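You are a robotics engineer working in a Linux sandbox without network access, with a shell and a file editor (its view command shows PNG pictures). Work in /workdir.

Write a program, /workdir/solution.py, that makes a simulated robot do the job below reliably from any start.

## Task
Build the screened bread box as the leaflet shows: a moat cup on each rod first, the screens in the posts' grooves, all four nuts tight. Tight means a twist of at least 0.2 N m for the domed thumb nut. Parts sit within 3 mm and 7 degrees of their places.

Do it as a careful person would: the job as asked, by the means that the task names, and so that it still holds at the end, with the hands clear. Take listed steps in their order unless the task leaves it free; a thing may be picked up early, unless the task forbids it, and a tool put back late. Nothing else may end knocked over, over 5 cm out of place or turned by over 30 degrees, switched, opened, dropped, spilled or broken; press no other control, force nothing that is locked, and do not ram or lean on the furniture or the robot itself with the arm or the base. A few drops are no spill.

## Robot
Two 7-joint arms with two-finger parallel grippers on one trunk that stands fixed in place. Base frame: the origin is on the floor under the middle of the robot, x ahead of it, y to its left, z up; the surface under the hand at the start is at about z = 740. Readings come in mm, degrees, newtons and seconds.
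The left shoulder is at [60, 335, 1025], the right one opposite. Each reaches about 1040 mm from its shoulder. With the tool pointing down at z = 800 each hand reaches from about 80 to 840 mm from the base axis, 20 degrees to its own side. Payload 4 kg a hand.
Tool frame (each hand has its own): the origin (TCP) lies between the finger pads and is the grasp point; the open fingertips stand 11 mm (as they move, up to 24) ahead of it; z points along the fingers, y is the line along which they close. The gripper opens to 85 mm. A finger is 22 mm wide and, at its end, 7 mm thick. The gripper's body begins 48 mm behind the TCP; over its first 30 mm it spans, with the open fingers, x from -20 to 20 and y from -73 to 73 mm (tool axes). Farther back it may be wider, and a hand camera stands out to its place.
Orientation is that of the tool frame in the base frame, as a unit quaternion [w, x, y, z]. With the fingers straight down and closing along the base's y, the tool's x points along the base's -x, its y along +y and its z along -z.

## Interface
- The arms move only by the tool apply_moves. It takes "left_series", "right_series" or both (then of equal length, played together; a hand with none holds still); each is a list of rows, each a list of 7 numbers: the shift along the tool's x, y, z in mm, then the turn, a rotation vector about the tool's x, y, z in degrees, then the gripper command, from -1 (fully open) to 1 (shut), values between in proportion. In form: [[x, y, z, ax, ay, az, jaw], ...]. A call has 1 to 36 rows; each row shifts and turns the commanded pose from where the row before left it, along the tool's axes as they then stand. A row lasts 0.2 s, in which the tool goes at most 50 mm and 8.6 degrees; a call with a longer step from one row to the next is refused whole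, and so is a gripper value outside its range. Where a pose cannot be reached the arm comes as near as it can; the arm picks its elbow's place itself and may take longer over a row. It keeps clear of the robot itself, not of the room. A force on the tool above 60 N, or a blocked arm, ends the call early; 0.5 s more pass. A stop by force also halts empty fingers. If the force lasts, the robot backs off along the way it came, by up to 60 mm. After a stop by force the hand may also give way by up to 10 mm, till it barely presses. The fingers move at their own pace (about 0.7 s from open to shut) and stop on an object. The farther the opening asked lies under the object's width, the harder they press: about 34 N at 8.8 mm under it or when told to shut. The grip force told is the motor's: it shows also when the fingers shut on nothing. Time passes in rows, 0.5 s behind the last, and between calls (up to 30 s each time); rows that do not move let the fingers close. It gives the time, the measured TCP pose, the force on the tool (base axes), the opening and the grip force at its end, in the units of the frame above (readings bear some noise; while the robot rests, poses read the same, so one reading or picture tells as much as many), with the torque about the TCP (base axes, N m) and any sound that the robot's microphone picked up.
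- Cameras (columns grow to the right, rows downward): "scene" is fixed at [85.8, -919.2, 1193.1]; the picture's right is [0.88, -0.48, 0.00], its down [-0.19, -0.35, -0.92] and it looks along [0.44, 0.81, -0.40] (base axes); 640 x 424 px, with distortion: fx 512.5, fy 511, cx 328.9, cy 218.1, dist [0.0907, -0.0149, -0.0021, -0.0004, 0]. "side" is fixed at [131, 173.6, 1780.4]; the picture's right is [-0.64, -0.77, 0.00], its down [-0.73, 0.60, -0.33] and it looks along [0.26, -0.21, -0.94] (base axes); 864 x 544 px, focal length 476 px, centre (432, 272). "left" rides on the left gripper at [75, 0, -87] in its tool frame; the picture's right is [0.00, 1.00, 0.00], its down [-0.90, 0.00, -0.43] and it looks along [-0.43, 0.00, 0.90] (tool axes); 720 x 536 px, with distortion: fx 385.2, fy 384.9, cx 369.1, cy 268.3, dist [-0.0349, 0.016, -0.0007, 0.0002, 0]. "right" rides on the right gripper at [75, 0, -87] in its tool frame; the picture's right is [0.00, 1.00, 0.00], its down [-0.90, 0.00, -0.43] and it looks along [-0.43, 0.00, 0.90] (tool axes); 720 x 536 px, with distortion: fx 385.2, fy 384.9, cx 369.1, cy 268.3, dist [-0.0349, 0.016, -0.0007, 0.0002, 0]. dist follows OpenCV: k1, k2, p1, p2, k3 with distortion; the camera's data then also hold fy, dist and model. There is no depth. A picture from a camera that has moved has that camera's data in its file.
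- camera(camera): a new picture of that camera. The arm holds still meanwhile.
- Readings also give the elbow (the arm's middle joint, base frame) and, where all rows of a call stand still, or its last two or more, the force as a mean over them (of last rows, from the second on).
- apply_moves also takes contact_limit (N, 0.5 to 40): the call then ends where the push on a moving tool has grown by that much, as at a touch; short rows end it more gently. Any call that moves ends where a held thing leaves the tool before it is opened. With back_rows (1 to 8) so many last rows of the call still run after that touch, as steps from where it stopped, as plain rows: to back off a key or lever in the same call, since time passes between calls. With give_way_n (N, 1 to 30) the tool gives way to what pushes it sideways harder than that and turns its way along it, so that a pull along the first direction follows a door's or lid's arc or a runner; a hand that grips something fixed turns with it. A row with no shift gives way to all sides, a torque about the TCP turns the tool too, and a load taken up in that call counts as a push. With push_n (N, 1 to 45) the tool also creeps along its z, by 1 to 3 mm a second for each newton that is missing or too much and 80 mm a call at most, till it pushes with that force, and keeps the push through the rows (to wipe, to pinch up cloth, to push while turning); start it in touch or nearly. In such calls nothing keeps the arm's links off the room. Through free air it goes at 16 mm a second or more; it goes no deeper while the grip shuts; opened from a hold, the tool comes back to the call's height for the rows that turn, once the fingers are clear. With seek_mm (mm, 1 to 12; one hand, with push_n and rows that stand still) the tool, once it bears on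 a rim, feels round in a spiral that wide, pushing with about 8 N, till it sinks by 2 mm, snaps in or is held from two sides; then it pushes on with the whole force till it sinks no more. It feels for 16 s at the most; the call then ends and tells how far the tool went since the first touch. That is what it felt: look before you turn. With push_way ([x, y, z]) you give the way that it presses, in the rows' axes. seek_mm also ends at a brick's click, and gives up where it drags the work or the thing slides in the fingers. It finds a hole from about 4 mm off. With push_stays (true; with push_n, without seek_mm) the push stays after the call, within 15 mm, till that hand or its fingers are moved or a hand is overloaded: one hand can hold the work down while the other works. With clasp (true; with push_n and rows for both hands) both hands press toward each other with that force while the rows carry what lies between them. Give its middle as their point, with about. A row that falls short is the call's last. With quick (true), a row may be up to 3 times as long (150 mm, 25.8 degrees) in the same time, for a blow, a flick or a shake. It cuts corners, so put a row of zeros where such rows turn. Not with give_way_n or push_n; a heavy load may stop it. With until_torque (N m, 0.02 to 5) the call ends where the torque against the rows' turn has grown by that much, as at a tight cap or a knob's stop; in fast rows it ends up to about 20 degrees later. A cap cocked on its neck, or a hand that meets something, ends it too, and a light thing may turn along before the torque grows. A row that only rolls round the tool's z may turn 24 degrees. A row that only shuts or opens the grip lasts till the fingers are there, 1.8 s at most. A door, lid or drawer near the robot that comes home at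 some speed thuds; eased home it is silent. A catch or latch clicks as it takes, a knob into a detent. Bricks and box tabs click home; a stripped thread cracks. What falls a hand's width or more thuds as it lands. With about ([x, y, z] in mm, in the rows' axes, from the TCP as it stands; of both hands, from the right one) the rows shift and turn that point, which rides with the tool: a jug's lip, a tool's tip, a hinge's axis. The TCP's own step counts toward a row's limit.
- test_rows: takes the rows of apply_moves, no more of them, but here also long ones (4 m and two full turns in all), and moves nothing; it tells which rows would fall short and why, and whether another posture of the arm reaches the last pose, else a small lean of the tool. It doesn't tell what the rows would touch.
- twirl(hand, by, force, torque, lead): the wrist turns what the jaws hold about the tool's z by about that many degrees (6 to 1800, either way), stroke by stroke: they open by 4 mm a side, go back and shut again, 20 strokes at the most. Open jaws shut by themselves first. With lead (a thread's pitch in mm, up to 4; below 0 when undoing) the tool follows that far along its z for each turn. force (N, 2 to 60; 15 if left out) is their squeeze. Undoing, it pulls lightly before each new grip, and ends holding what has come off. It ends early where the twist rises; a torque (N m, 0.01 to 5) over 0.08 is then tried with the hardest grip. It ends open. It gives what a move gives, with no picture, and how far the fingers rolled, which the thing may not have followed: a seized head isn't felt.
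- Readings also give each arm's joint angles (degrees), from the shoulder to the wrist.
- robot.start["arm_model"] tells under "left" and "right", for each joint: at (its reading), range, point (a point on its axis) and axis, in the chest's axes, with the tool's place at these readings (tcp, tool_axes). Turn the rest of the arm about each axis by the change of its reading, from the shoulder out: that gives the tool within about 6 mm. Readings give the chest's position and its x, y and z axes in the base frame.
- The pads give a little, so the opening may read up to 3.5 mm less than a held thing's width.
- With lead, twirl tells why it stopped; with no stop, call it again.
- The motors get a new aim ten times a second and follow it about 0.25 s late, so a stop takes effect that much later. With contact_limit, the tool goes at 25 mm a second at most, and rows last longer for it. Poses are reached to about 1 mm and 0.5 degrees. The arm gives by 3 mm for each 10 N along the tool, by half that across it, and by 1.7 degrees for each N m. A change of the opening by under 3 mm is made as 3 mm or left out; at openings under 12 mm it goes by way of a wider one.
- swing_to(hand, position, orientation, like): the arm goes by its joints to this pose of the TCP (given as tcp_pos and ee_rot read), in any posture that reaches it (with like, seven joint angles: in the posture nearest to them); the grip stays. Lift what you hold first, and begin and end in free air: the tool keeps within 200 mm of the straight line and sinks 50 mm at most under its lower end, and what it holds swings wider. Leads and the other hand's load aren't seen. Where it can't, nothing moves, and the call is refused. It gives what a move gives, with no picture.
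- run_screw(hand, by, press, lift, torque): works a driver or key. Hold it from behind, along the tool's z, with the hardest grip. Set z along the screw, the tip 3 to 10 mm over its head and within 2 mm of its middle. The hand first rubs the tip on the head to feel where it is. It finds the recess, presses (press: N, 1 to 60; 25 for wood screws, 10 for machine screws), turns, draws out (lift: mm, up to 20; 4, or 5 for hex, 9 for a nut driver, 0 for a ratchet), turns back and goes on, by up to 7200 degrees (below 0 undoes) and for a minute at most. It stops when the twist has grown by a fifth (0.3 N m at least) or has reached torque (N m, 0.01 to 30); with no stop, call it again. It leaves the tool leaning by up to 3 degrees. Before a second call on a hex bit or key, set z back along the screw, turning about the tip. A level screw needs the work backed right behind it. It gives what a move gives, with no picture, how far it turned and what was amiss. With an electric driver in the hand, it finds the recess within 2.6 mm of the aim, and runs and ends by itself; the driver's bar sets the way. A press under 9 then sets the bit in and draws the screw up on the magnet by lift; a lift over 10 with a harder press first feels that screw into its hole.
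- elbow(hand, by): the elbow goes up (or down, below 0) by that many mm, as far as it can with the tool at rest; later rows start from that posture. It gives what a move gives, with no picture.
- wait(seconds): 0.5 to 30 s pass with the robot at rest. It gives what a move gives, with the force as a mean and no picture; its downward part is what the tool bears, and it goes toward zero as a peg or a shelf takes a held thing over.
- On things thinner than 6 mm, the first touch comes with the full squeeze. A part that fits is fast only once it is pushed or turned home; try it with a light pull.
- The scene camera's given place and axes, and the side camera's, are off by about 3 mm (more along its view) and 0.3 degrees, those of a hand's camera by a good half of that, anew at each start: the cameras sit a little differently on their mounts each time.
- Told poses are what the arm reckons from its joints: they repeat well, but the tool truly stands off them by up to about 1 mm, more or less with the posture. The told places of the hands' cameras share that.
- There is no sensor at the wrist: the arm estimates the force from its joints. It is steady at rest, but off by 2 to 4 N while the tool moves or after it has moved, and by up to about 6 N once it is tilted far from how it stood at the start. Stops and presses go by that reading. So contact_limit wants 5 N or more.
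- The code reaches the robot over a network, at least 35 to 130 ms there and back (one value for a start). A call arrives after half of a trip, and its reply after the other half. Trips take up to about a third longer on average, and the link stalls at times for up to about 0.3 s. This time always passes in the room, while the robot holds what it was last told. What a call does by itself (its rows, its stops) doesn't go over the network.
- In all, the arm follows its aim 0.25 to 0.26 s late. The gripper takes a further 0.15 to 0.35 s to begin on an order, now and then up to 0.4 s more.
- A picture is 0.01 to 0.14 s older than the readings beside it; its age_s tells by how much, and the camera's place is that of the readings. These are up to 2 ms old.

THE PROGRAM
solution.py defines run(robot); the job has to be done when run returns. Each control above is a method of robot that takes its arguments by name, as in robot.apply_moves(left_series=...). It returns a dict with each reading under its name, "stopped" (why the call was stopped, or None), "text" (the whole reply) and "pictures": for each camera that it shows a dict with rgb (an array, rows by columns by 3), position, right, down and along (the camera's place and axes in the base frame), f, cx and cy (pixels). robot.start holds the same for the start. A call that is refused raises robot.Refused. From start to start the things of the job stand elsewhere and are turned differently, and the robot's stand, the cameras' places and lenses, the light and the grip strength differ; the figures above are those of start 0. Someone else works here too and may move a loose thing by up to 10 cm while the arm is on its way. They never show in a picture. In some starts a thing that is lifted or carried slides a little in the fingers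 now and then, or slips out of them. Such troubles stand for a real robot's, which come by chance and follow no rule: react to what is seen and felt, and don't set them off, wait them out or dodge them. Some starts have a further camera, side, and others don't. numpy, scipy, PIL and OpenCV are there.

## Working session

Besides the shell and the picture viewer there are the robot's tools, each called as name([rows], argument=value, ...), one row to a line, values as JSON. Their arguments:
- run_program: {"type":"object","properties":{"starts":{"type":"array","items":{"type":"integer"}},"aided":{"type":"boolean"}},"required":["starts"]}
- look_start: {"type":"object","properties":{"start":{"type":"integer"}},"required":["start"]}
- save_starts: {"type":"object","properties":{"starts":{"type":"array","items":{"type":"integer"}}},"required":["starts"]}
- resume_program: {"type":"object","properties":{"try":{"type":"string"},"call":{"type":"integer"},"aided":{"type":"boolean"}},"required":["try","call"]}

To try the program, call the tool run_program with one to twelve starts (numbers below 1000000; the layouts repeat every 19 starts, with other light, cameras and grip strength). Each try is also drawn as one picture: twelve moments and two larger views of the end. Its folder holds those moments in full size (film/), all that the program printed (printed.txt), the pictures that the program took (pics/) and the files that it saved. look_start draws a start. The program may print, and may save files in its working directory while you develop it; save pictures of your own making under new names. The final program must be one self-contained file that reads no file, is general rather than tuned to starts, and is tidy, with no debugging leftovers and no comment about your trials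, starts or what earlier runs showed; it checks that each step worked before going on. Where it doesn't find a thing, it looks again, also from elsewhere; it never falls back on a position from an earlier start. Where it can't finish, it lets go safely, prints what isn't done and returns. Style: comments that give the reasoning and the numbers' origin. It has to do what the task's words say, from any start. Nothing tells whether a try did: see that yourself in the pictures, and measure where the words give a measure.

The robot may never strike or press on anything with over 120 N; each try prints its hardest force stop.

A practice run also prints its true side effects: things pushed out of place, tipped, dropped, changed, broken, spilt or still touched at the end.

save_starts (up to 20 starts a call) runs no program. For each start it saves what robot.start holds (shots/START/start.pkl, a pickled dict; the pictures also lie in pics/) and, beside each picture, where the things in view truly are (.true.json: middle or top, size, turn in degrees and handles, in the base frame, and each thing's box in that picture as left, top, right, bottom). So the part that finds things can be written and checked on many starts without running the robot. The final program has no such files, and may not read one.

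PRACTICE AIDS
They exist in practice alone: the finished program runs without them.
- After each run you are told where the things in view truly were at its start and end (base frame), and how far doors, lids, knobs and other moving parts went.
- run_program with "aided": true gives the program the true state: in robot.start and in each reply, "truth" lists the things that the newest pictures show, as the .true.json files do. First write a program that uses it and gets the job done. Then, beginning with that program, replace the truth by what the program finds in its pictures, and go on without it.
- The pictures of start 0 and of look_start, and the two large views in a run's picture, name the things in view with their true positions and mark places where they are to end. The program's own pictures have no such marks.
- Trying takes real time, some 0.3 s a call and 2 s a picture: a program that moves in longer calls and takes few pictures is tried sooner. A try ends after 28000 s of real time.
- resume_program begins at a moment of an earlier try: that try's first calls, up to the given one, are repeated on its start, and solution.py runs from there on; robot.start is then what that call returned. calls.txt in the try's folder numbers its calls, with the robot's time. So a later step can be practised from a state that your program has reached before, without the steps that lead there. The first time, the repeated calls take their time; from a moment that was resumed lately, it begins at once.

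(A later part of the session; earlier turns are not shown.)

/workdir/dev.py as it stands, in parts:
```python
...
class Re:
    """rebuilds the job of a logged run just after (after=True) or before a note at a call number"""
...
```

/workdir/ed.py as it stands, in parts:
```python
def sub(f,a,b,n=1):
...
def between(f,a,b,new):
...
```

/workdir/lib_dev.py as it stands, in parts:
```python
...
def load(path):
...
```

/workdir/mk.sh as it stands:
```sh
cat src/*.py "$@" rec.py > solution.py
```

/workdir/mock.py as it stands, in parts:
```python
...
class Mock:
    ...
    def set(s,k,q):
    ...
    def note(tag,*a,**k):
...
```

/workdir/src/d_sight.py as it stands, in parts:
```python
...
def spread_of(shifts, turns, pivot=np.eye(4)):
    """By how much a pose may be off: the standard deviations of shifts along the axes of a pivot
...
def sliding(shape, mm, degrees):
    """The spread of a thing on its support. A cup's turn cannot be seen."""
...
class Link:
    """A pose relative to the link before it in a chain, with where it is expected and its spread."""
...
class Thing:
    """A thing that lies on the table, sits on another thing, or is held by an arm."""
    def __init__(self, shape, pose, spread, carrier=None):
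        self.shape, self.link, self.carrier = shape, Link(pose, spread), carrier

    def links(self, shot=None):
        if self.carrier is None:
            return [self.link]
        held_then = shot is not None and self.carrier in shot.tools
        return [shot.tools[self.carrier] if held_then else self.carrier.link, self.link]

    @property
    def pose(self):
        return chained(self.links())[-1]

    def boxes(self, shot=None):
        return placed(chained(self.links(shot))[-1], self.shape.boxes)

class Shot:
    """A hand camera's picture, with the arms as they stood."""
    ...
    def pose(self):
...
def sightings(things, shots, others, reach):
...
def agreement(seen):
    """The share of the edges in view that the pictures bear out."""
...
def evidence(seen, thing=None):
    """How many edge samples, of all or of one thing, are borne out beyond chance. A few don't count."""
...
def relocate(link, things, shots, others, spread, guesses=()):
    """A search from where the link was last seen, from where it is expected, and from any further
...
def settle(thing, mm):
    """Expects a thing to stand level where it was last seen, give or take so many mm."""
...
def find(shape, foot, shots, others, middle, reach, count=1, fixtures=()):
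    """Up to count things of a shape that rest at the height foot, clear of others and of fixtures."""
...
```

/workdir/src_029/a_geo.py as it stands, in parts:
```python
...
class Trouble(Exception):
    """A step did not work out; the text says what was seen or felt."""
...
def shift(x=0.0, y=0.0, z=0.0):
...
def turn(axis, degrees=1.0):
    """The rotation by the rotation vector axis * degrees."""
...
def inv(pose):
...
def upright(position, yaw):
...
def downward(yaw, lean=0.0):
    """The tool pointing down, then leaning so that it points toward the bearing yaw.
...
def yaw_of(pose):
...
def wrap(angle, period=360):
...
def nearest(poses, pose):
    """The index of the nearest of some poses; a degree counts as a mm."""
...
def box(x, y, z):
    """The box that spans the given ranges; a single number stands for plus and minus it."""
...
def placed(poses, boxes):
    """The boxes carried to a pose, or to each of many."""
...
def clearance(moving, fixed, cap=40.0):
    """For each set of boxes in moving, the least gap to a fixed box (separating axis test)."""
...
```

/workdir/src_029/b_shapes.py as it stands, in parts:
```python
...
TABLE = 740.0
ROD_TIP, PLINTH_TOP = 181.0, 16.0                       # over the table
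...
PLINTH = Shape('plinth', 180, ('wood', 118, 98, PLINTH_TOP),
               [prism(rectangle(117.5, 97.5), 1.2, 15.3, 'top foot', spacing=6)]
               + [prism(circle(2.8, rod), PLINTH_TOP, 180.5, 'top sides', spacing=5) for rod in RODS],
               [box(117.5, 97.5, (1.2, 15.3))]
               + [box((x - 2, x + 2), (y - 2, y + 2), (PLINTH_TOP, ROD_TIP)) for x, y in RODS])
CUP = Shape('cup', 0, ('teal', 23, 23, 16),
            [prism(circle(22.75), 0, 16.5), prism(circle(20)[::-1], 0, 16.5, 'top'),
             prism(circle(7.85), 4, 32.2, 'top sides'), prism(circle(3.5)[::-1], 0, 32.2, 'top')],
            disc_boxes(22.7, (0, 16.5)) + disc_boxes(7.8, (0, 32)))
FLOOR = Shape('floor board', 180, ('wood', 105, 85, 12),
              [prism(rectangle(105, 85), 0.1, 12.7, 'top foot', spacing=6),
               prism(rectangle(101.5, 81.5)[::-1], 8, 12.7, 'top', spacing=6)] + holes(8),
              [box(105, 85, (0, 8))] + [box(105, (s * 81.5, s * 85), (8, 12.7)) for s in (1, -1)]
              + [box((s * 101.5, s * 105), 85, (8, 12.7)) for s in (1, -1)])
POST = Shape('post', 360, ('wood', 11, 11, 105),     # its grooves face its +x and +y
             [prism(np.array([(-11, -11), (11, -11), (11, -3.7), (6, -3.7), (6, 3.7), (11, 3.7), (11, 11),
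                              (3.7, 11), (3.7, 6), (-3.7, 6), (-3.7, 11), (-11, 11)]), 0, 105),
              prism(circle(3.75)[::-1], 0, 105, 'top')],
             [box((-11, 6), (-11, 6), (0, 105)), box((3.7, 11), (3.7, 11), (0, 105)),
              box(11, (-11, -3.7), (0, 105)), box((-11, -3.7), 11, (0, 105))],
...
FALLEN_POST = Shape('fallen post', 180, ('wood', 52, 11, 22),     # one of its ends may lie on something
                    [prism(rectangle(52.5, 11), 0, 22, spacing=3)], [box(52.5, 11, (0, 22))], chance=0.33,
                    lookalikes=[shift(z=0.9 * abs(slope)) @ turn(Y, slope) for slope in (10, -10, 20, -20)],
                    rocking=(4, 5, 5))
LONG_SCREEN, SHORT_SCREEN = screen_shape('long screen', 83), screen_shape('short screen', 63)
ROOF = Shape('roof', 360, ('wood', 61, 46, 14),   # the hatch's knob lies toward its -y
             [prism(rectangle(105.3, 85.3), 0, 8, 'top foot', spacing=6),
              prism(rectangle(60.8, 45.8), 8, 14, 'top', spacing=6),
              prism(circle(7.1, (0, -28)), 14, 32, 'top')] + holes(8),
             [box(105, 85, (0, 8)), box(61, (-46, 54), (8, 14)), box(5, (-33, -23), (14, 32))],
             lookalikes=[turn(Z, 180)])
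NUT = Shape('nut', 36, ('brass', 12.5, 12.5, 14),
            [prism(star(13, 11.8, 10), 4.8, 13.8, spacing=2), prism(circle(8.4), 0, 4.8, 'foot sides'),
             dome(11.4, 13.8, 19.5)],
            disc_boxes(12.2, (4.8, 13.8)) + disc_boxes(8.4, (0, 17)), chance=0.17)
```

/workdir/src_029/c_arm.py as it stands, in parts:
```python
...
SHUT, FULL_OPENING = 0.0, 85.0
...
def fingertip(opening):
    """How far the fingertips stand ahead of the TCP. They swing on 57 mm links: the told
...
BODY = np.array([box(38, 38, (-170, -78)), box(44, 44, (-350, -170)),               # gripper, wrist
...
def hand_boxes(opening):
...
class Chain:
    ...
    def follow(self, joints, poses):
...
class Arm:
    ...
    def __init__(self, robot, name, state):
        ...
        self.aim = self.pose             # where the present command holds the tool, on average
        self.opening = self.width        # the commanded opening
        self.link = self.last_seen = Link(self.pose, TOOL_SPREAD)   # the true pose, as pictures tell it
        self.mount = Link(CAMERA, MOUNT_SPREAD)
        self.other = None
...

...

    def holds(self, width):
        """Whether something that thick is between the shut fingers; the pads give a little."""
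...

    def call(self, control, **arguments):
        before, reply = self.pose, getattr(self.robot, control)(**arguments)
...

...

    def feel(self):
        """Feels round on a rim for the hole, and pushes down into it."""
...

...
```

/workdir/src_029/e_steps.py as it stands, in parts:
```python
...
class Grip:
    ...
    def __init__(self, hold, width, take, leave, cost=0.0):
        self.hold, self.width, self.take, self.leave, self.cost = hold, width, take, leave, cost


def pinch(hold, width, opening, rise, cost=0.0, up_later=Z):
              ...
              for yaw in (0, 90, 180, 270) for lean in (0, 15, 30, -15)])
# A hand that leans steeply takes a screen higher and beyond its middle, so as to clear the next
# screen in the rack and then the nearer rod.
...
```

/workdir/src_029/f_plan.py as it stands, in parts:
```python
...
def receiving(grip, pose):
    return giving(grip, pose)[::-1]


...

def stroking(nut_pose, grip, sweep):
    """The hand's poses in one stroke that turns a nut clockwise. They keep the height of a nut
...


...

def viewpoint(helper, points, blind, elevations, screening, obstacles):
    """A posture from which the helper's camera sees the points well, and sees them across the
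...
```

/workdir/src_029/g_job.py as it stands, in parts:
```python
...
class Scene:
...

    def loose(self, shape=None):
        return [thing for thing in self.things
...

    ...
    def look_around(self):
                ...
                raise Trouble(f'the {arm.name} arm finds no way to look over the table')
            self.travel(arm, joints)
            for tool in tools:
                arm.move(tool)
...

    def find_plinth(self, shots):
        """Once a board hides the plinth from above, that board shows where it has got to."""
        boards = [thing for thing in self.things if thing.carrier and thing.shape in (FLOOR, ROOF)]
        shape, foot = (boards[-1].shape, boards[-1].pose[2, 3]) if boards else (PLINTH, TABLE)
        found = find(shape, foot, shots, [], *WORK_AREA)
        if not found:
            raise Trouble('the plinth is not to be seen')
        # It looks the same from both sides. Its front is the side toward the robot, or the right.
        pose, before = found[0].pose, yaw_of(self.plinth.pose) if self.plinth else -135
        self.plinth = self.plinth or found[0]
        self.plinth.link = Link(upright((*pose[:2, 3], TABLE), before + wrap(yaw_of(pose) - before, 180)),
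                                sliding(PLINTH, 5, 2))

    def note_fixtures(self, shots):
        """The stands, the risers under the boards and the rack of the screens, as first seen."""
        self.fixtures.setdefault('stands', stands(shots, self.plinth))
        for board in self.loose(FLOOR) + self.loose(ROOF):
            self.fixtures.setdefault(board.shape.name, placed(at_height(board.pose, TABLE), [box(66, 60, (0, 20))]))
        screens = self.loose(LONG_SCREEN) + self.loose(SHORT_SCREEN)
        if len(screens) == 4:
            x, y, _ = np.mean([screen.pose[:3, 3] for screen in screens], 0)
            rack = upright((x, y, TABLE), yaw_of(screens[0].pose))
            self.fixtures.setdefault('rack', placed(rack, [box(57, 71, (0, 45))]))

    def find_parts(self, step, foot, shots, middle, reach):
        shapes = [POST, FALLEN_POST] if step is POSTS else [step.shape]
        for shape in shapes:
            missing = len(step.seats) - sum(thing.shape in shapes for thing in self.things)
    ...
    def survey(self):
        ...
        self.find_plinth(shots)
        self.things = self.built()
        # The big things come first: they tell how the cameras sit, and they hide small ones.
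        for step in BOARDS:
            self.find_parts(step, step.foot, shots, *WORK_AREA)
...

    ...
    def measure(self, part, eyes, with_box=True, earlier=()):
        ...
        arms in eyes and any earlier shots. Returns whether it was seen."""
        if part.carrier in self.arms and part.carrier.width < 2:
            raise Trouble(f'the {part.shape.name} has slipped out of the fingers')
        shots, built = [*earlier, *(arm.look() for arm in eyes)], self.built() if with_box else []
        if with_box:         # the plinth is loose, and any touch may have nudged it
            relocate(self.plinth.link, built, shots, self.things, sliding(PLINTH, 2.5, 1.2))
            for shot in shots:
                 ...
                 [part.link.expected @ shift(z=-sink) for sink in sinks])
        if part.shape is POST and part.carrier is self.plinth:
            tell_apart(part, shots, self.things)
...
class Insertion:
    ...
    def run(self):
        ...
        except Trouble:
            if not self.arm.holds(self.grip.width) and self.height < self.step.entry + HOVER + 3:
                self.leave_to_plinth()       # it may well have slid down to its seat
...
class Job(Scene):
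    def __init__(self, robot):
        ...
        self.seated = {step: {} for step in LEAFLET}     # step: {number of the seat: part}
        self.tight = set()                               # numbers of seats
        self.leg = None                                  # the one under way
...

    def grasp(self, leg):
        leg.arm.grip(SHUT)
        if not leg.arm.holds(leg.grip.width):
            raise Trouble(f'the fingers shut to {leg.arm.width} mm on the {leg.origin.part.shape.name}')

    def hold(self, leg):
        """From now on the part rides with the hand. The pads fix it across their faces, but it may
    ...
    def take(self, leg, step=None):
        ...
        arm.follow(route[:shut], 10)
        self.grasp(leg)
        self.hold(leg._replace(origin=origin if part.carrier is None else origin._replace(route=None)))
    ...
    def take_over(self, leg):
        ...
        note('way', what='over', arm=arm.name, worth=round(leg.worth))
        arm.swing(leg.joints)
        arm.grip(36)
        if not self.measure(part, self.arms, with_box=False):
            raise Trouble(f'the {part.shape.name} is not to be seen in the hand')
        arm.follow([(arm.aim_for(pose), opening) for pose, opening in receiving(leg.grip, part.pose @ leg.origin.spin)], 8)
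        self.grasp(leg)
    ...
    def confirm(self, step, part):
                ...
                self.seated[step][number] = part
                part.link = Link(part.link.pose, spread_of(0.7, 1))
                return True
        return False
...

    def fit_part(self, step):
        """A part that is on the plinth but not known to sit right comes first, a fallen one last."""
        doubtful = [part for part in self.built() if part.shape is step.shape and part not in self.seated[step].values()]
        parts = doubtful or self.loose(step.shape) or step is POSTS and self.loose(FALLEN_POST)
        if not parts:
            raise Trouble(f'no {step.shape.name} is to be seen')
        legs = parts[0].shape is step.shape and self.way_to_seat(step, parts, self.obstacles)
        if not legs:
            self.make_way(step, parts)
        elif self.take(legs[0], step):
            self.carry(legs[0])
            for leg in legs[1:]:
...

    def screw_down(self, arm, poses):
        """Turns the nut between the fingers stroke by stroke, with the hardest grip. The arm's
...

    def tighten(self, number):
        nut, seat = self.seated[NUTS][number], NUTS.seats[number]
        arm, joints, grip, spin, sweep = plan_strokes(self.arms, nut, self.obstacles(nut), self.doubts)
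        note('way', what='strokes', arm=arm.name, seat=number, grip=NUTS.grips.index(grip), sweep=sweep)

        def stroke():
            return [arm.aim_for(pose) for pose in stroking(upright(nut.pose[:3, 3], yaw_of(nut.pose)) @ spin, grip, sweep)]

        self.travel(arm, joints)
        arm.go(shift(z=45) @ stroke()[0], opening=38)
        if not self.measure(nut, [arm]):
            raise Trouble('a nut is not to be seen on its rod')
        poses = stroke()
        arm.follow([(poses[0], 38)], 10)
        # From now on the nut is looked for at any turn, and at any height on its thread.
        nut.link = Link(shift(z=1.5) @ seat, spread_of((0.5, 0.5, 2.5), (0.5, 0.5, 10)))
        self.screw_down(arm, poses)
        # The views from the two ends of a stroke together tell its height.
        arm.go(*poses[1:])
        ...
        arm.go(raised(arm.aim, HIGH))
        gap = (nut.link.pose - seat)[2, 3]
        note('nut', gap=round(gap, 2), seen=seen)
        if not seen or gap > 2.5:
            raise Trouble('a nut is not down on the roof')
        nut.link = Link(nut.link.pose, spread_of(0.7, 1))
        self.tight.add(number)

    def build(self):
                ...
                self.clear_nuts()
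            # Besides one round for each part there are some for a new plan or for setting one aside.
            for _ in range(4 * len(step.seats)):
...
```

View /workdir/v1.png

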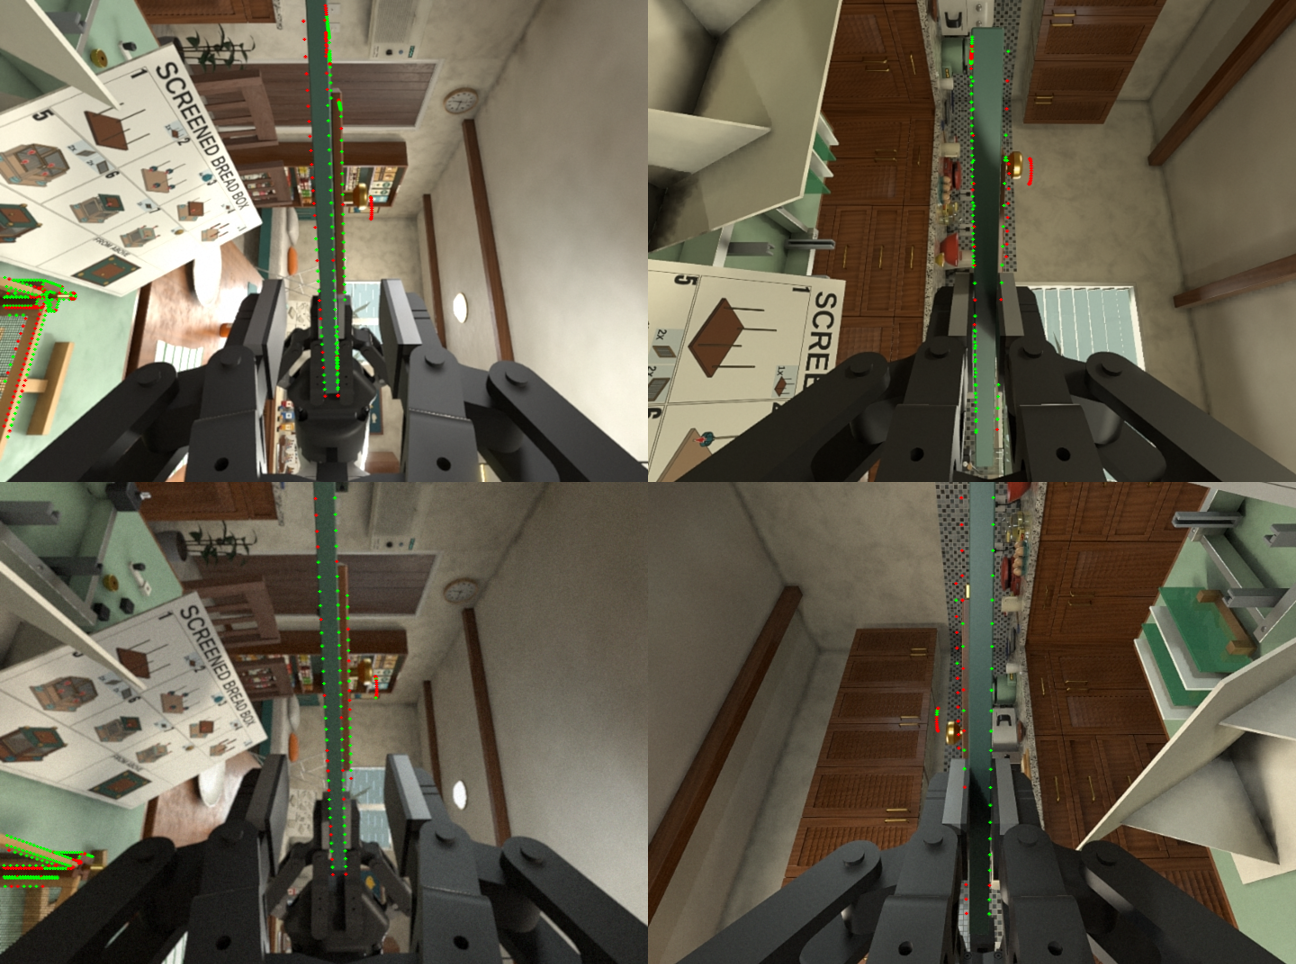

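```bash
cd /workdir; python - <<'E'
from ed import *
# seated parts
sub('d_sight.py','''        self.shape, self.link, self.carrier = shape, Link(pose, spread), carrier
''','''        self.shape, self.link, self.carrier = shape, Link(pose, spread), carrier
        self.seat = None                 # its pose on the plinth, once it is known to sit right

    @property
    def turned(self):
        """By how many degrees it is turned on its seat; only a post has the play for that."""
        return yaw_of(inv(self.seat) @ self.link.pose) if self.shape is POST else 0.0

    def reseat(self):
        """Rods and grooves keep a part within about a mm of its seat, so each measurement starts
        afresh from there. Its many edges pull hard, and the narrow spread keeps it from straying."""
        spread = spread_of((0.3, 0.3, 0.1), (0.15, 0.15, 15 / self.shape.patch[1]))
        self.link = Link(self.seat @ turn(Z, self.turned), spread)
''')
sub('g_job.py','''        if with_box:         # the plinth is loose, and any touch may have nudged it
''','''        for thing in built:
            if thing.seat is not None and thing is not part:
                thing.reseat()
        if with_box:         # the plinth is loose, and any touch may have nudged it
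''')
sub('g_job.py',"if part.shape is POST and part.carrier is self.plinth:","if part.shape is POST and part.carrier is self.plinth and part.seat is None:")
sub('g_job.py','''        if part.carrier in self.arms and part.carrier.width < 2:
            raise Trouble(f'the {part.shape.name} has slipped out of the fingers')
''','''        if part.carrier in self.arms and part.carrier.width < part.carrier.grasped - 2.5:
            raise Trouble(f'the {part.shape.name} has slipped out of the fingers')
''')
sub('g_job.py','''            raise Trouble(f'the fingers shut to {leg.arm.width} mm on the {leg.origin.part.shape.name}')
''','''            raise Trouble(f'the fingers shut to {leg.arm.width} mm on the {leg.origin.part.shape.name}')
        leg.arm.grasped = leg.grip.width - 1
''')
sub('c_arm.py','''        self.opening = self.width        # the commanded opening
''','''        self.opening = self.width        # the commanded opening
        self.grasped = 0.0               # what the opening should read on the part last taken
''')
between('g_job.py','    def find_plinth(','    def note_fixtures','''    def find_plinth(self, shots):
        """Once a board hides the plinth from above, that board shows where it has got to."""
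        boards = [thing for thing in self.things if thing.seat is not None and thing.shape in (FLOOR, ROOF)]
        shape, foot = (boards[-1].shape, boards[-1].pose[2, 3]) if boards else (PLINTH, TABLE)
        # It looks the same from both sides. Its front is the side toward the robot, or the right.
        front = yaw_of(self.plinth.pose) if self.plinth else -135
        guesses = [upright((*found.pose[:2, 3], TABLE), front + wrap(yaw_of(found.pose) - front, 180))
                   for found in find(shape, foot, shots, [], *WORK_AREA)]
        if guesses and not self.plinth:
            self.plinth = Thing(PLINTH, guesses.pop(), sliding(PLINTH, 5, 2))
        elif self.plinth:
            relocate(self.plinth.link, self.built(), shots, [], sliding(PLINTH, 5, 2), guesses)
            settle(self.plinth, 5)
        if not self.plinth or evidence(sightings(self.built(), shots, [], 3)) < 0:
            raise Trouble('the plinth is not to be seen')

    def find_doubtful(self, shots):
        """A part that was left to the plinth in some trouble is on its seat, stuck over it, or gone."""
        for part in self.doubtful():
            link, rises = part.link, np.arange(8, TABLE + ROD_TIP + 8 - part.pose[2, 3], 8)
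            relocate(link, [part], shots, self.things, link.spread, [shift(z=rise) @ link.pose for rise in rises])
            link.expected = link.pose
            note('doubtful', self, shots, part, match=round(agreement(sightings([part], shots, self.things, 3)), 2))
            if agreement(sightings([part], shots, self.things, 3)) < 1.5 * part.shape.chance:
                self.things.remove(part)

''')
sub('g_job.py','''        self.things = self.built()
''','''        self.things = self.built()
        self.find_doubtful(shots)
''')
sub('g_job.py','''    def loose(self, shape=None):''','''    def doubtful(self):
        return [thing for thing in self.built()[1:] if thing.seat is None]

    def loose(self, shape=None):''')
sub('g_job.py','''                part.link = Link(part.link.pose, spread_of(0.7, 1))
                return True''','''                spins = [seat @ spin for spin in part.shape.spins]
                part.seat = part.link.pose if step is NUTS else spins[nearest(spins, part.link.pose)]
                part.reseat()
                return True''')
between('g_job.py','    def fit_part(','        if not parts:','''    def fit_part(self, step):
        """A part that is on the plinth but not known to sit right comes first, a fallen one last."""
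        doubtful = self.doubtful()
        if doubtful and self.confirm(step, doubtful[0]):
            return
        if step in SCREENS and not doubtful:
            for post in self.seated[POSTS].values():
                if abs(post.turned) > 3.5:
                    self.square(post)
        parts = doubtful or self.loose(step.shape) or step is POSTS and self.loose(FALLEN_POST)
''')
# squaring and strokes
between('f_plan.py','def stroking(','def viewpoint(','''def stroking(pose, grip, sweep):
    """The hand's poses in one stroke that turns a part clockwise."""
    return [pose @ turn(Z, -angle) @ grip.hold for angle in np.arange(0, sweep + 1, STROKE_ROW)]


def plan_strokes(arms, pose, grips, spins, sweeps, obstacles, doubts):
    """The arm and its posture, and the grip, spin and sweep for turning a seated part, or None."""
    ranked = []
    for grip, spin, sweep in itertools.product(grips, spins, sweeps):
        poses = stroking(pose @ spin, grip, sweep)[::5]
        poses = [raised(poses[0], HIGH + 10), *poses, *poses[::-1]]
        gap = room([(pose, grip.opening) for pose in poses], obstacles)
        ranked += [(grip.cost * 2 + 5 * doubts[arm, grip] + strain(arm, poses) - min(gap, 15) / 1.5 - sweep / 12,
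                    poses, arm, (grip, spin, sweep)) for arm in arms if gap > 3]
    found = []
    for cost, poses, arm, stroke in sorted(ranked, key=lambda entry: entry[0])[:80]:
        joints, ease = posture_for(arm, poses, np.concatenate([obstacles, arm.other.parked]))
        if ease > 4 and clearance(placed(poses, BODY), arm.other.parked).min() > 0:
            found.append((min(ease, 20) / 2 - cost, (arm, joints, *stroke)))
        if len(found) == 8:
            break
    return max(found, key=lambda entry: entry[0])[1] if found else None


''')
sub('e_steps.py','''        self.hold, self.width, self.take, self.leave, self.cost = hold, width, take, leave, cost
''','''        self.hold, self.width, self.take, self.leave, self.cost = hold, width, take, leave, cost
        self.opening = take[0][1]
''')
sub('e_steps.py','''# A hand that leans steeply''','''# With two screens in it, a post is free only at its corners. The fingers then close across one
# diagonal, 7 mm outside its middle, which keeps them 3.5 mm clear of the screens.
CORNER_GRIPS = [pinch(shift(-5, -5, 99) @ downward(yaw, lean) @ shift(z=-17), 31, 42, 50, abs(lean) / 8)
                for yaw in (45, 225) for lean in (0, 15, -15)]
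# A hand that leans steeply''')
between('g_job.py','    def tighten(','        self.travel(arm, joints)\n        arm.go(shift(z=45)','''    def tighten(self, number):
        """A stroke turns the nut's star by whole points, so that the pads always meet it alike.
        It keeps the height of a nut 2 mm over its seat; the pads are long enough for all others."""
        nut, seat = self.seated[NUTS][number], NUTS.seats[number]

        def level():
            return upright((*nut.pose[:2, 3], TABLE + NUT_SEAT + 2), yaw_of(nut.pose))

        plan = plan_strokes(self.arms, level(), NUTS.grips, NUT.spins, (108, 72), self.obstacles(nut), self.doubts)
        if not plan:
            raise Trouble('no hand finds room to turn a nut')
        arm, joints, grip, spin, sweep = plan
        note('way', what='strokes', arm=arm.name, seat=number, grip=NUTS.grips.index(grip), sweep=sweep)

        def stroke():
            return [arm.aim_for(pose) for pose in stroking(level() @ spin, grip, sweep)]

''')
sub('g_job.py','''        arm.go(shift(z=45) @ stroke()[0], opening=38)
''','''        arm.go(shift(z=45) @ stroke()[0], opening=grip.opening)
        nut.link = Link(nut.link.pose, spread_of(0.7, (1, 1, 5)))
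''')
sub('g_job.py',"arm.follow([(poses[0], 38)], 10)","arm.follow([(poses[0], grip.opening)], 10)")
sub('g_job.py','''        gap = (nut.link.pose - seat)[2, 3]
''','''        nut.seat, gap = nut.link.pose, (nut.link.pose - seat)[2, 3]
''')
sub('g_job.py','''        nut.link = Link(nut.link.pose, spread_of(0.7, 1))
        self.tight.add(number)''','''        self.tight.add(number)''')
sub('g_job.py','''    def screw_down(''','''    def square(self, post):
        """A screen that goes in only half a mm aside turns its post by 4 degrees, and the task
        allows 7. So this looks at a seated post from close by, and turns it back."""
        plan = plan_strokes(self.arms, post.pose, CORNER_GRIPS, [np.eye(4)], [0], self.obstacles(post), self.doubts)
        if not plan:
            return
        arm, joints, grip, _, _ = plan
        note('way', what='square', arm=arm.name, at=post.pose[:3, 3].round(), grip=CORNER_GRIPS.index(grip), turned=round(post.turned, 1))
        self.travel(arm, joints)
        for tries_left in 3, 2, 1, 0:
            arm.go(post.pose @ grip.take[0][0], opening=grip.opening, mm=15)
            post.reseat()
            post.link.spread = spread_of(0.3, (0.2, 0.2, 4))
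            if not self.measure(post, [arm]):
                raise Trouble('a post is not to be seen on its rod')
            note('turned', by=round(post.turned, 1))
            if abs(post.turned) < 2 or not tries_left:
                break
            start, end = (arm.aim_for(post.pose @ turn(Z, angle) @ grip.hold) for angle in (0, -post.turned))
            arm.follow([(start, grip.opening)], 10)
            arm.grip(SHUT)
            if not arm.holds(grip.width):
                raise Trouble(f'the fingers shut to {arm.width} mm on the post')
            arm.move(end, degrees=2)
            arm.grip(grip.opening)
            post.link.pose = post.seat
        arm.go(raised(arm.aim, HIGH))

    def screw_down(''')
sub('g_job.py','''            # Besides one round''','''            while step is ROOFS and len(self.squared) < 4:
                post = self.seated[POSTS][len(self.squared)]
                self.square(post)
                if abs(post.turned) > 6:
                    raise Trouble(f'a post is turned by {post.turned:.0f} degrees')
                self.squared.append(post)
            # Besides one round''')
sub('g_job.py','''        self.tight = set() ''','''        self.squared = []                                # posts found square with all screens in
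        self.tight = set() ''')
# hand-over
sub('f_plan.py','''    return giving(grip, pose)[::-1]
''','''    """It begins with a look from above, since a hand at the board's level sees only its edge."""
    at, back = giving(grip, pose)
    return [(shift(z=70) @ back[0], 36), back, at]
''')
sub('g_job.py','''        arm.swing(leg.joints)
        arm.grip(36)
        if not self.measure(part, self.arms, with_box=False):''','''        arm.swing(leg.joints)
        arm.grip(36)
        from_above = arm.look()
        arm.go(receiving(leg.grip, leg.origin.pose)[1][0])
        if not self.measure(part, self.arms, with_box=False, earlier=[from_above]):''')
sub('g_job.py',"receiving(leg.grip, part.pose @ leg.origin.spin)], 8)","receiving(leg.grip, part.pose @ leg.origin.spin)[1:]], 8)")
E
cat mock.py; python - <<'E'
import pickle,glob,os,numpy as np
# range of the opening while a part is held
import collections
R=collections.defaultdict(list)
for f in sorted(glob.glob('runs/02[579]*/snap.pkl')):
    if os.path.getsize(f)<10: continue
    S=pickle.load(open(f,'rb')); L=pickle.load(open(f.replace('snap','log'),'rb'))
    for s in S:
        if s['tag']=='measure' and s['part'] is not None and s['things'][s['part']][2] in('left','right'):
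            n,_,h=s['things'][s['part']]; R[n].append(next(L[i][2][h+'_width'] for i in range(s['call'],0,-1) if h+'_width' in L[i][2]))
for n,v in R.items(): print(n,np.sort(v)[[0,1,2,len(v)//2,-2,-1]])
E
```

```text
"""kinematic mock: perfect vision, no contacts; reports planning failures, joint limits and near misses"""
import dev
from dev import *
VERB=os.environ.get('V')
W={**pickle.load(open('w1.pkl','rb')),**pickle.load(open('w2.pkl','rb'))}
if os.path.exists('w3.pkl'): W.update(pickle.load(open('w3.pkl','rb')))
def load_world(job,n):
    T,F=W[n]; job.things=[Thing(SH[k],p,sliding(SH[k],1,1)) for k,p in T]; job.plinth=job.things[0]; job.fixtures=dict(F); job.spots=pickle.load(open('spots.pkl','rb'))[n]
class Mock:
    class Refused(Exception): pass
    def __init__(s,n):
        from lib_dev import start
        s.start=start(n%19); s.st=dict(s.start); s.time=0; s.job=None; s.warn=[]; s.what=''; s.part=None
        s.A={k:Arm(None,k,s.st) for k in('left','right')}; s.cmd={k:a.pose for k,a in s.A.items()}
        for k,a in s.A.items(): s.set(k,a.joints); s.cmd[k]=a.pose
        s.start=dict(s.st); s.n=0
    def set(s,k,q):
        P=s.A[k].chain.forward(q[None])[0][0]; x,y,z,w=Rotation.from_matrix(P[:3,:3]).as_quat()
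        s.st.update({k+'_joint angles':q.tolist(),k+'_tcp_pos':P[:3,3].tolist(),k+'_ee_rot':[w,x,y,z]})
    def reply(s,stopped=None): return dict(s.st,stopped=stopped)
    def check(s,k,Q,kind):
        j=s.job
        if j is None or j.plinth is None: return
        a=[a for a in j.arms if a.name==k][0]; Q=np.array(Q); P=a.chain.forward(Q)[0]
        ob=np.concatenate([*j.fixtures.values(),solid(t for t in j.things if t.carrier is not a and (t is not s.part or kind=='swing'))])
        H=placed(P,hand_boxes(s.st[k+'_width']))
        g=min(clearance(H[:,4:],ob).min(),clearance(a.chain.links(Q),ob).min())
        o=min(clearance(H,a.other.boxes()).min(),clearance(a.chain.links(Q),a.other.boxes()).min())
        e=a.chain.ease(Q).min()
        if g<(8 if kind=='swing' else 1.5) or o<10 or e<2: s.warn.append(f'[{s.what} {k[0]} {kind} gap{g:.0f} arm{o:.0f} ease{e:.0f}]')
    def apply_moves(s,**kw):
        k='left' if 'left_series' in kw else 'right'; rows=kw[k+'_series']; a=s.A[k]; q=a.joints[None]; Q=[]
        assert 0<len(rows)<=36
        for r in rows:
            assert np.linalg.norm(r[:3])<=50 and np.linalg.norm(r[3:6])<=8.6 and abs(r[6])<=1,r
            s.cmd[k]=s.cmd[k]@nudged(np.eye(4),np.array(r[:6]))
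            for _ in range(4): q,m=a.chain.toward(q,s.cmd[k]); q=np.clip(q,*a.chain.range.T)
            Q.append(q[0]); s.time+=max(.2,np.linalg.norm(r[:3])/25*('contact_limit' in kw))
        w=(1-rows[-1][6])*42.5
        s.st[k+'_width']=max(w,s.thick) if w<1 else w
        s.set(k,q[0]); s.time+=.7; s.check(k,Q,'move')
        if 'until_torque' in kw:
            s.n+=1
            if s.n%20>16: return s.reply('torque')
        return s.reply()
    def swing_to(s,hand,position,orientation,like):
        q0=s.A[hand].joints; s.check(hand,np.linspace(q0,like,30),'swing')
        s.set(hand,np.array(like)); s.cmd[hand]=s.A[hand].pose; s.time+=7; return s.reply()
def play_(n):
    r=Mock(n); job=Job(r); r.job=job; r.thick=0; out=[]; t0=time.process_time()
    def note(tag,*a,**k):
        if VERB: print(tag,k)
        if tag=='way':
            r.what=f"{k['what'][:5]}{k.get('seat','')}"; out.append(f"{r.what}:{k['arm'][0]}{k.get('worth',k.get('grip'))}")
        if tag=='no viewpoint': out.append('(blind)')
    dev.note=note
    def survey():
        job.look_around()
        if job.plinth is None: load_world(job,n)
        return True
    job.survey=survey; job.check_loose=lambda *a:True
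    def measure(part,eyes,**k):
        if 'earlier' in k: part.link.pose=shift(z=-1.5)@part.link.pose
        r.time+=.3*len(eyes); return True
    job.measure=measure
    for a in job.arms: a.look=lambda:None
    take=job.take
    def take_(leg,*a): r.thick=leg.grip.width; r.part=leg.origin.part; return take(leg,*a)
    job.take=take_
    tighten=job.tighten
    def tighten_(k): r.part=job.seated[NUTS][k]; r.thick=25; r.n=0; tighten(k)
    job.tighten=tighten_
    job.draw_in(); job.free_hands(); job.survey()
    for _ in range(20):
        try: job.build(); break
        except Trouble as t:
            out.append(f'!!{t}'); todo=[s for s in LEAFLET if len(job.seated[s])<len(s.seats)]
            if todo:
                step=todo[0]; parts=[p for p in job.things if p.shape is step.shape and p not in job.seated[step].values()]
                seat=[k for k in range(len(step.seats)) if k not in job.seated[step]][0]
                p=parts[0] if parts else Thing(step.shape,np.eye(4),np.eye(6))
                out.append(str(p.pose[:2,3].round()))
                p.carrier=job.plinth; p.link=Link(step.seats[seat],np.eye(6)); job.seated[step][seat]=p
            else: job.tight.add([k for k in (0,2,1,3) if k not in job.tight][0])
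            for a in job.arms: r.set(a.name,HOME); r.cmd[a.name]=r.A[a.name].pose; a.state.update(r.st); a.aim=a.pose; a.link=Link(a.pose,TOOL_SPREAD)
    job.free_hands()
    short=[o for o in out if not o.startswith(('cup','post','long','short','nut')) or 'None' in o] if not os.environ.get('A') else out
    print(n,f't={r.time:.0f} cpu={time.process_time()-t0:.0f}',*short,*dict.fromkeys(r.warn),flush=True)
if __name__=='__main__':
    for n in map(int,sys.argv[1:]): play_(n)
cup [ 6.  14.7 14.7 15.5 16.1 16.1]
floor board [12.2 12.2 12.2 12.8 13.3 13.3]
post [21.8 21.8 21.8 22.  22.1 22.8]
long screen [5.4 5.4 5.4 5.6 6.  6. ]
short screen [5.4 5.4 5.4 5.6 6.  6. ]
roof [7.9 7.9 7.9 8.1 8.2 8.4]
nut [24.8 24.8 24.8 24.8 25.9 25.9]
```

```bash
cd /workdir; python - <<'E'
from ed import *
between('c_arm.py','    def holds(','    def call(','''    @property
    def holds(self):
        """Whether what was last grasped is between the shut fingers; the pads give a little."""
        return self.opening == SHUT and -3.5 < self.width - self.grasped < 2.5

''')
sub('c_arm.py',"# what the opening should read on the part last taken","# the thickness of what was last grasped")
sub('c_arm.py','''    def feel(self):''','''    def grasp(self, part, thickness):
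        self.grip(SHUT)
        self.grasped = thickness
        if not self.holds:
            raise Trouble(f'the fingers shut to {self.width} mm on the {part.shape.name}')

    def feel(self):''')
sub('g_job.py',"part.carrier in self.arms and part.carrier.width < part.carrier.grasped - 2.5","part.carrier in self.arms and not part.carrier.holds")
between('g_job.py','    def grasp(self, leg):','    def hold(self','')
sub('g_job.py',"self.grasp(leg)","arm.grasp(part, leg.grip.width)",2)
sub('g_job.py',"not self.arm.holds(self.grip.width)","not self.arm.holds")
sub('g_job.py',"leg.arm.holds(leg.grip.width)","leg.arm.holds")
sub('g_job.py','''            arm.grip(SHUT)
            if not arm.holds(grip.width):
                raise Trouble(f'the fingers shut to {arm.width} mm on the post')
''','''            arm.grasp(post, grip.width)
''')
sub('g_job.py','''            arm.grip(SHUT)
            if not arm.holds(NUTS.grips[0].width):
                raise Trouble(f'the fingers shut to {arm.width} mm on the nut')
''','''            arm.grasp(nut, NUTS.grips[0].width)
''')
sub('g_job.py',"def screw_down(self, arm, poses)","def screw_down(self, arm, nut, poses)")
sub('g_job.py',"self.screw_down(arm, poses)","self.screw_down(arm, nut, poses)")
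sub('./mock.py',"if 'earlier' in k: part","if 'earlier' in k and part.shape is NUT: part")
sub('./mock.py',"    job.tighten=tighten_\n","""    job.tighten=tighten_
    square=job.square
    def square_(p): r.part=p; r.thick=31; p.link.pose=p.seat@turn(Z,5); n=len(out); square(p); len(out)==n and out.append('NOSQUARE')
    job.square=square_
""")
sub('./mock.py',"job.seated[step][seat]=p","job.seated[step][seat]=p; p.seat=p.link.pose")
E
grep -n "holds" src/*.py; cat > t.py <<'E'
from dev import *
scr=np.array([box((6,100),3,(0,104)),box(3,(6,100),(0,104))])
for g in CORNER_GRIPS:
    print([round(clearance(placed([p@g.hold for p in (turn(Z,a),)],hand_boxes(o)),scr)[0],1) for o in (31,42) for a in (0,7,-7)], 'rod',round(clearance(placed([g.hold],hand_boxes(31)),np.array([box(2.8,2.8,(0,125))]))[0],1), (g.hold@shift(z=fingertip(31)))[:3,3].round(1))
E
python t.py; time sh par.sh mock.py "0 1 2 3 4 5 6 7 8 9" "10 11 12 13 14 15 16 17 18" | cut -c1-330
```

```text
src/c_arm.py:125:        self.aim = self.pose             # where the present command holds the tool, on average
src/c_arm.py:156:    def holds(self):
src/c_arm.py:220:        if not self.holds:
src/g_job.py:188:        if part.carrier in self.arms and not part.carrier.holds:
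src/g_job.py:216:    """Gets the part that a hand holds over the plinth down onto its seat, and lets it go."""
src/g_job.py:365:            if not self.arm.holds and self.height < self.step.entry + HOVER + 3:
src/g_job.py:485:            if leg.arm.holds:
[np.float64(5.2), np.float64(3.4), np.float64(3.4), np.float64(9.1), np.float64(6.8), np.float64(6.8)] rod 11.5 [-5.  -5.  92.6]
[np.float64(4.3), np.float64(2.4), np.float64(2.4), np.float64(8.4), np.float64(6.1), np.float64(6.1)] rod 11.5 [-3.8 -3.8 92.8]
[np.float64(3.9), np.float64(2.0), np.float64(2.0), np.float64(7.7), np.float64(5.4), np.float64(5.4)] rod 11.5 [-6.2 -6.2 92.8]
[np.float64(5.2), np.float64(3.4), np.float64(3.4), np.float64(9.1), np.float64(6.8), np.float64(6.8)] rod 11.5 [-5.  -5.  92.6]
[np.float64(3.9), np.float64(2.0), np.float64(2.0), np.float64(7.7), np.float64(5.4), np.float64(5.4)] rod 11.5 [-6.2 -6.2 92.8]
[np.float64(4.3), np.float64(2.4), np.float64(2.4), np.float64(8.4), np.float64(6.1), np.float64(6.1)] rod 11.5 [-3.8 -3.8 92.8]
0 t=2450 cpu=55 floor0:l-11 squar:r3 squar:r0 squar:l1 squar:l3 roof0:r-23 strok0:r0 strok2:l0 strok1:r0 strok3:l0
1 t=2417 cpu=50 floor0:l-9 squar:r3 squar:r0 squar:l1 squar:r2 roof0:r-19 strok0:r0 strok2:l0 strok1:r0 strok3:r0
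2 t=2419 cpu=53 floor0:l-13 squar:r3 squar:r1 squar:l1 squar:l0 roof0:r-16 strok0:r0 strok2:l0 strok1:r0 strok3:l0
3 t=2416 cpu=51 floor0:l-5 squar:r3 squar:r1 squar:l1 squar:r4 roof0:r-22 strok0:r0 strok2:l0 strok1:r0 strok3:l2
4 t=2521 cpu=71 floorNone:l-9 over:r0 over:l-2 squar:r1 squar:l1 squar:l4 squar:r4 roofNone:r-11 over:l-6 strok0:r0 strok2:l4 strok1:l0 strok3:r2
5 t=2433 cpu=46 cupNone:l-12 floor0:l-11 squar:r3 squar:r0 squar:l0 squar:l3 roof0:r-20 strok0:r0 strok2:l0 strok1:r0 strok3:l2
6 t=2422 cpu=47 floor0:l-9 squar:r3 squar:r1 squar:l1 squar:r4 roof0:r-19 strok0:r0 strok2:l0 strok1:r0 strok3:l2
7 t=2624 cpu=77 floorNone:l-13 over:r-1 over:l1 squar:r1 squar:l1 squar:l4 squar:l4 roofNone:r-13 over:l-7 strok0:r0 strok2:l2 strok1:l0 strok3:r2
8 t=2490 cpu=50 floor0:l-6 squar:l4 squar:r0 squar:l1 squar:l2 roof0:r-19 strok0:r2 strok2:l0 strok1:r0 strok3:l2
9 t=2432 cpu=54 floor0:l-8 squar:r3 squar:r1 squar:l1 squar:l3 roof0:r-20 strok0:r0 strok2:l0 strok1:r0 strok3:l0
10 t=2516 cpu=71 floorNone:l-12 over:r-1 over:l-6 squar:r1 squar:l0 squar:l3 squar:l2 roofNone:r-13 over:l-8 strok0:l0 strok2:l0 strok1:l0 strok3:l2
11 t=2498 cpu=56 cupNone:l-11 nutNone:r-4 floor0:l-15 squar:r3 squar:r0 squar:l0 squar:l3 roof0:r-16 strok0:r0 strok2:l0 strok1:r0 strok3:l2
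12 t=2575 cpu=64 floorNone:l-8 over:r-14 postNone:r-4 squar:r2 squar:r0 squar:l0 NOSQUARE roof0:r-16 strok0:r4 strok2:l0 strok1:r0 strok3:l4
13 t=2440 cpu=53 floor0:l-7 squar:r4 squar:r1 squar:l1 squar:l3 roof0:r-17 strok0:r2 strok2:l0 strok1:r0 strok3:l0
14 t=2587 cpu=55 cupNone:r-22 floorNone:l-13 over:r-4 squar:r1 squar:l1 squar:r4 squar:r3 roofNone:r-35 over:l-7 strok0:r0 strok2:r2 strok1:l0 strok3:r0 [squar r move gap-3 arm40 ease30]
15 t=2467 cpu=47 cupNone:l-15 floor0:l-26 squar:r3 squar:r0 squar:l1 squar:l0 roof0:r-20 strok0:r0 strok2:l0 strok1:r0 strok3:l0
16 t=2530 cpu=76 cupNone:r-15 floorNone:l-6 over:r-1 over:l2 squar:r0 squar:l1 squar:r2 squar:r4 roofNone:r-14 over:l-6 strok0:r0 strok2:r2 strok1:r0 strok3:r2
17 t=2451 cpu=58 floor0:l-11 postNone:l-8 squar:r2 squar:r1 squar:l1 squar:l2 roof0:r-13 strok0:r2 strok2:l0 strok1:r0 strok3:l2
18 t=2507 cpu=70 postNone:r-18 floorNone:l-15 over:r5 over:l-8 squar:r3 squar:r0 squar:l0 squar:l3 roof0:r-26 strok0:r0 strok2:l0 strok1:r0 strok3:l0
real	9m19.157s
user	18m24.555s
sys	0m1.546s
```

```bash
cd /workdir; python - <<'E'
from ed import *
between('e_steps.py','# With two screens in it','# A hand that leans steeply','''# With two screens in it, a post is free only at its corners. The fingers then close across one
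# diagonal, and reach only 5 mm inward of it, which keeps them 4 mm clear of the screens.
CORNER_GRIPS = [pinch(turn(Z, 45) @ shift(5 - max(lean, 0) / 5.5, 0, 104) @ downward(0, lean) @ shift(11, 0, -12)
                      @ turn(Z, roll), 31, 42, 50, abs(lean) / 8)
                for roll in (0, 180) for lean in (0, 15, -15, 30, -30, -45)]
''')
sub('f_plan.py','''        poses = stroking(pose @ spin, grip, sweep)[::5]
        poses = [raised(poses[0], HIGH + 10), *poses, *poses[::-1]]
''','''        poses = stroking(pose @ spin, grip, sweep)
        poses = [raised(poses[0], HIGH + 10), *poses[:-1:5], *poses[::-5]]
''')
sub('g_job.py','''        plan = plan_strokes(self.arms, post.pose, CORNER_GRIPS, [np.eye(4)], [0], self.obstacles(post), self.doubts)
''','''        plan = plan_strokes(self.arms, self.plinth.pose @ post.seat, CORNER_GRIPS, [turn(Z, STROKE_ROW)],
                            [2 * STROKE_ROW], self.obstacles(post), self.doubts)
''')
E
python t.py | sed 's/np.float64//g'; time sh par.sh mock.py "12 8 17" "14 16 4" | cut -c1-330
```

```text
[(4.4), (2.6), (2.6), (8.3), (6.0), (6.0)] rod 11.5 [-4.2 -4.2 92.6]
[(4.3), (2.4), (2.4), (8.4), (6.1), (6.1)] rod 11.5 [-3.8 -3.8 90.1]
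[(4.3), (2.5), (2.5), (8.2), (5.9), (5.9)] rod 11.5 [-6.1 -6.1 95.8]
[(4.3), (2.4), (2.4), (8.6), (6.3), (6.3)] rod 11.5 [-3.  -3.  88.6]
[(4.1), (2.4), (2.4), (7.7), (5.5), (5.5)] rod 11.5 [-7.2 -7.2 99.6]
[(3.6), (2.0), (2.0), (6.8), (4.7), (4.7)] rod 11.5 [ -7.7  -7.7 103.7]
[(4.4), (2.6), (2.6), (8.3), (6.0), (6.0)] rod 11.5 [-4.2 -4.2 92.6]
[(4.3), (2.4), (2.4), (8.4), (6.1), (6.1)] rod 11.5 [-3.8 -3.8 90.1]
[(4.3), (2.5), (2.5), (8.2), (5.9), (5.9)] rod 11.5 [-6.1 -6.1 95.8]
[(4.3), (2.4), (2.4), (8.6), (6.3), (6.3)] rod 11.5 [-3.  -3.  88.6]
[(4.1), (2.4), (2.4), (7.7), (5.5), (5.5)] rod 11.5 [-7.2 -7.2 99.6]
[(3.6), (2.0), (2.0), (6.8), (4.7), (4.7)] rod 11.5 [ -7.7  -7.7 103.7]
12 t=2606 cpu=57 floorNone:l-8 over:r-14 postNone:r-4 squar:l4 squar:r1 squar:l1 squar:r4 roof0:r-16 strok0:r4 strok2:l0 strok1:r0 strok3:l4
8 t=2490 cpu=50 floor0:l-6 squar:l4 squar:r1 squar:l1 squar:l2 roof0:r-19 strok0:r2 strok2:l0 strok1:r0 strok3:l2
17 t=2458 cpu=58 floor0:l-11 postNone:l-8 squar:r2 squar:r1 squar:l1 squar:l2 roof0:r-13 strok0:r2 strok2:l0 strok1:r0 strok3:l2
14 t=2600 cpu=59 cupNone:r-22 floorNone:l-13 over:r-4 squar:r7 squar:l1 squar:r8 squar:r0 roofNone:r-35 over:l-7 strok0:r0 strok2:r2 strok1:l0 strok3:r0
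16 t=2530 cpu=76 cupNone:r-15 floorNone:l-6 over:r-1 over:l2 squar:r1 squar:l1 squar:r2 squar:r8 roofNone:r-14 over:l-6 strok0:r0 strok2:r2 strok1:r0 strok3:r2
4 t=2528 cpu=74 floorNone:l-9 over:r0 over:l-2 squar:r1 squar:l1 squar:r4 squar:l4 roofNone:r-11 over:l-6 strok0:r0 strok2:l4 strok1:l0 strok3:r2
real	3m31.263s
user	6m14.330s
sys	0m0.766s
```

```bash
cd /workdir; cat resurvey.py; cat > t2.py <<'E'
import dev
from dev import *
for run,call in (('029_start49',88),('029_start54',788),('029_start48',691)):
    r=Re(run,call,after=False,tag='survey'); job=r.job
    for t in list(job.things):
        if t.carrier in job.arms:
            if t.shape is CUP: t.carrier=job.plinth; t.link=Link(CUPS.seats[0],spread_of(2,2))
            elif t.shape is NUT: t.carrier=job.plinth; t.link=Link(shift(z=6)@NUTS.seats[2],spread_of(2,2))
            else: job.things.remove(t)
        elif t.carrier: t.seat=t.link.pose
    if run.endswith('54'): job.things.append(Thing(SHORT_SCREEN,SHORT_SCREENS.seats[1],spread_of(2,2),job.plinth))
    if run.endswith('49'):
        job.things.append(Thing(CUP,CUPS.seats[1],spread_of(2,2),job.plinth))
    job.look_around=lambda:[Shot.__new__(Shot)]
    shots=[]
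    for c,rep,f in r.pics:
        p=dict(rep['pictures'][c]); p['rgb']=cv2.imread(f)[:,:,::-1].copy(); r.fk.reply={'pictures':{c:p}}
        shots.append([a for a in job.arms if a.name==c][0].look())
    job.look_around=lambda:shots
    dev.note=lambda tag,job=None,shots=None,part=None,**k: print(' ',tag,part and (part.shape.name,part.link.pose[:3,3].round(1)),k)
    t0=time.time(); print(run,job.survey(),job.plinth.pose[:3,3],round(time.time()-t0),[t.shape.name[:4] for t in job.doubtful()])
E
python t2.py
```

```text
"""resurvey.py run:call ...: redoes a later survey offline (nothing built)"""
from svy import *
for a in sys.argv[1:]:
    run,call=a.split(':'); R=survey_shots(run,int(call)); arms=R[0][1]; shots=[r[2] for r in R]
    S=[s for s in pickle.load(open(f'runs/{run}/snap.pkl','rb')) if s['tag']=='survey'][0]
    fk=Fake(); fk.start=pickle.load(open('shots/0/start.pkl','rb')); job=Job(fk); job.arms=[arms['left'],arms['right']]; job.fixtures=dict(S['fixtures'])
    job.look_around=lambda:shots; t0=time.process_time(); ok=job.survey()
    T={(t['name'],*t['centre']) for r in R for t in r[3]}; out=[]
    for t in job.things:
        c=moved(t.pose,Z*t.shape.height/2); d=min([np.linalg.norm(c-x[1:]) for x in T if KIND[x[0]] is (POST if t.shape is FALLEN_POST else t.shape)] or [99])
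        if t.shape not in(NUT,PLINTH,ROOF,FLOOR): out.append(f'{t.shape.name[:5]}:{d:.0f}'+(f'/t{tilt_of(t.pose):.0f}' if tilt_of(t.pose)>1 else '')+(f'@{c.round()}' if d>4 else '')+(f'~{agreement(sightings([t],shots,job.things,3)):.2f}' if t.shape in(POST,FALLEN_POST) else ''))
    print(a,ok,f'{time.process_time()-t0:.0f}s',*out,flush=True)
  doubtful ('cup', array([ 95.4, -73.8,  12.7])) {'match': np.float64(0.1)}
  survey None {}
029_start49 False [473.8  10.  740.1] 46 []
  doubtful ('short screen', array([-97.8,  -1.3,  69.1])) {'match': np.float64(0.23)}
  survey None {}
029_start54 True [595.58 -98.31 739.98] 52 []
  survey None {}
029_start48 False [535.21  88.66 740.21] 18 []
```

```bash
cd /workdir; python - <<'E'
s=open('t2.py').read()
s=s.replace("(('029_start49',88),('029_start54',788),('029_start48',691))","(('029_start49',88),('029_start48',691))")
s=s.replace("CUPS.seats[1],spread_of(2,2),job.plinth))","CUPS.seats[0],spread_of(2,2),job.plinth))\n    else: job.things.append(Thing(NUT,shift(z=6)@NUTS.seats[2],spread_of(2,2),job.plinth)); job.things.append(Thing(NUT,shift(z=6)@NUTS.seats[3],spread_of(2,2),job.plinth)); print([t.link.pose[:3,3].round() for t in job.things if t.shape is NUT])")
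open('t2.py','w').write(s)
E
python t2.py; sh mk.sh; python -m pyflakes solution.py 2>/dev/null | head
```

```text
  doubtful ('cup', array([90. , 70.4, 15.5])) {'match': np.float64(0.74)}
  survey None {}
029_start49 True [473.8   10.01 740.11] 42 ['cup']
[array([-90.,  70., 175.]), array([624., 161., 915.]), array([ 90.,  70., 175.]), array([ 91., -70., 176.]), array([-90., -70., 175.]), array([-90.,  70., 175.])]
  doubtful ('nut', array([-89.4, -70.1, 175.6])) {'match': np.float64(0.55)}
  doubtful ('nut', array([-89.7,  70.2, 174.9])) {'match': np.float64(0.44)}
  survey None {}
029_start48 False [535.17  88.69 740.22] 19 ['nut', 'nut']
```

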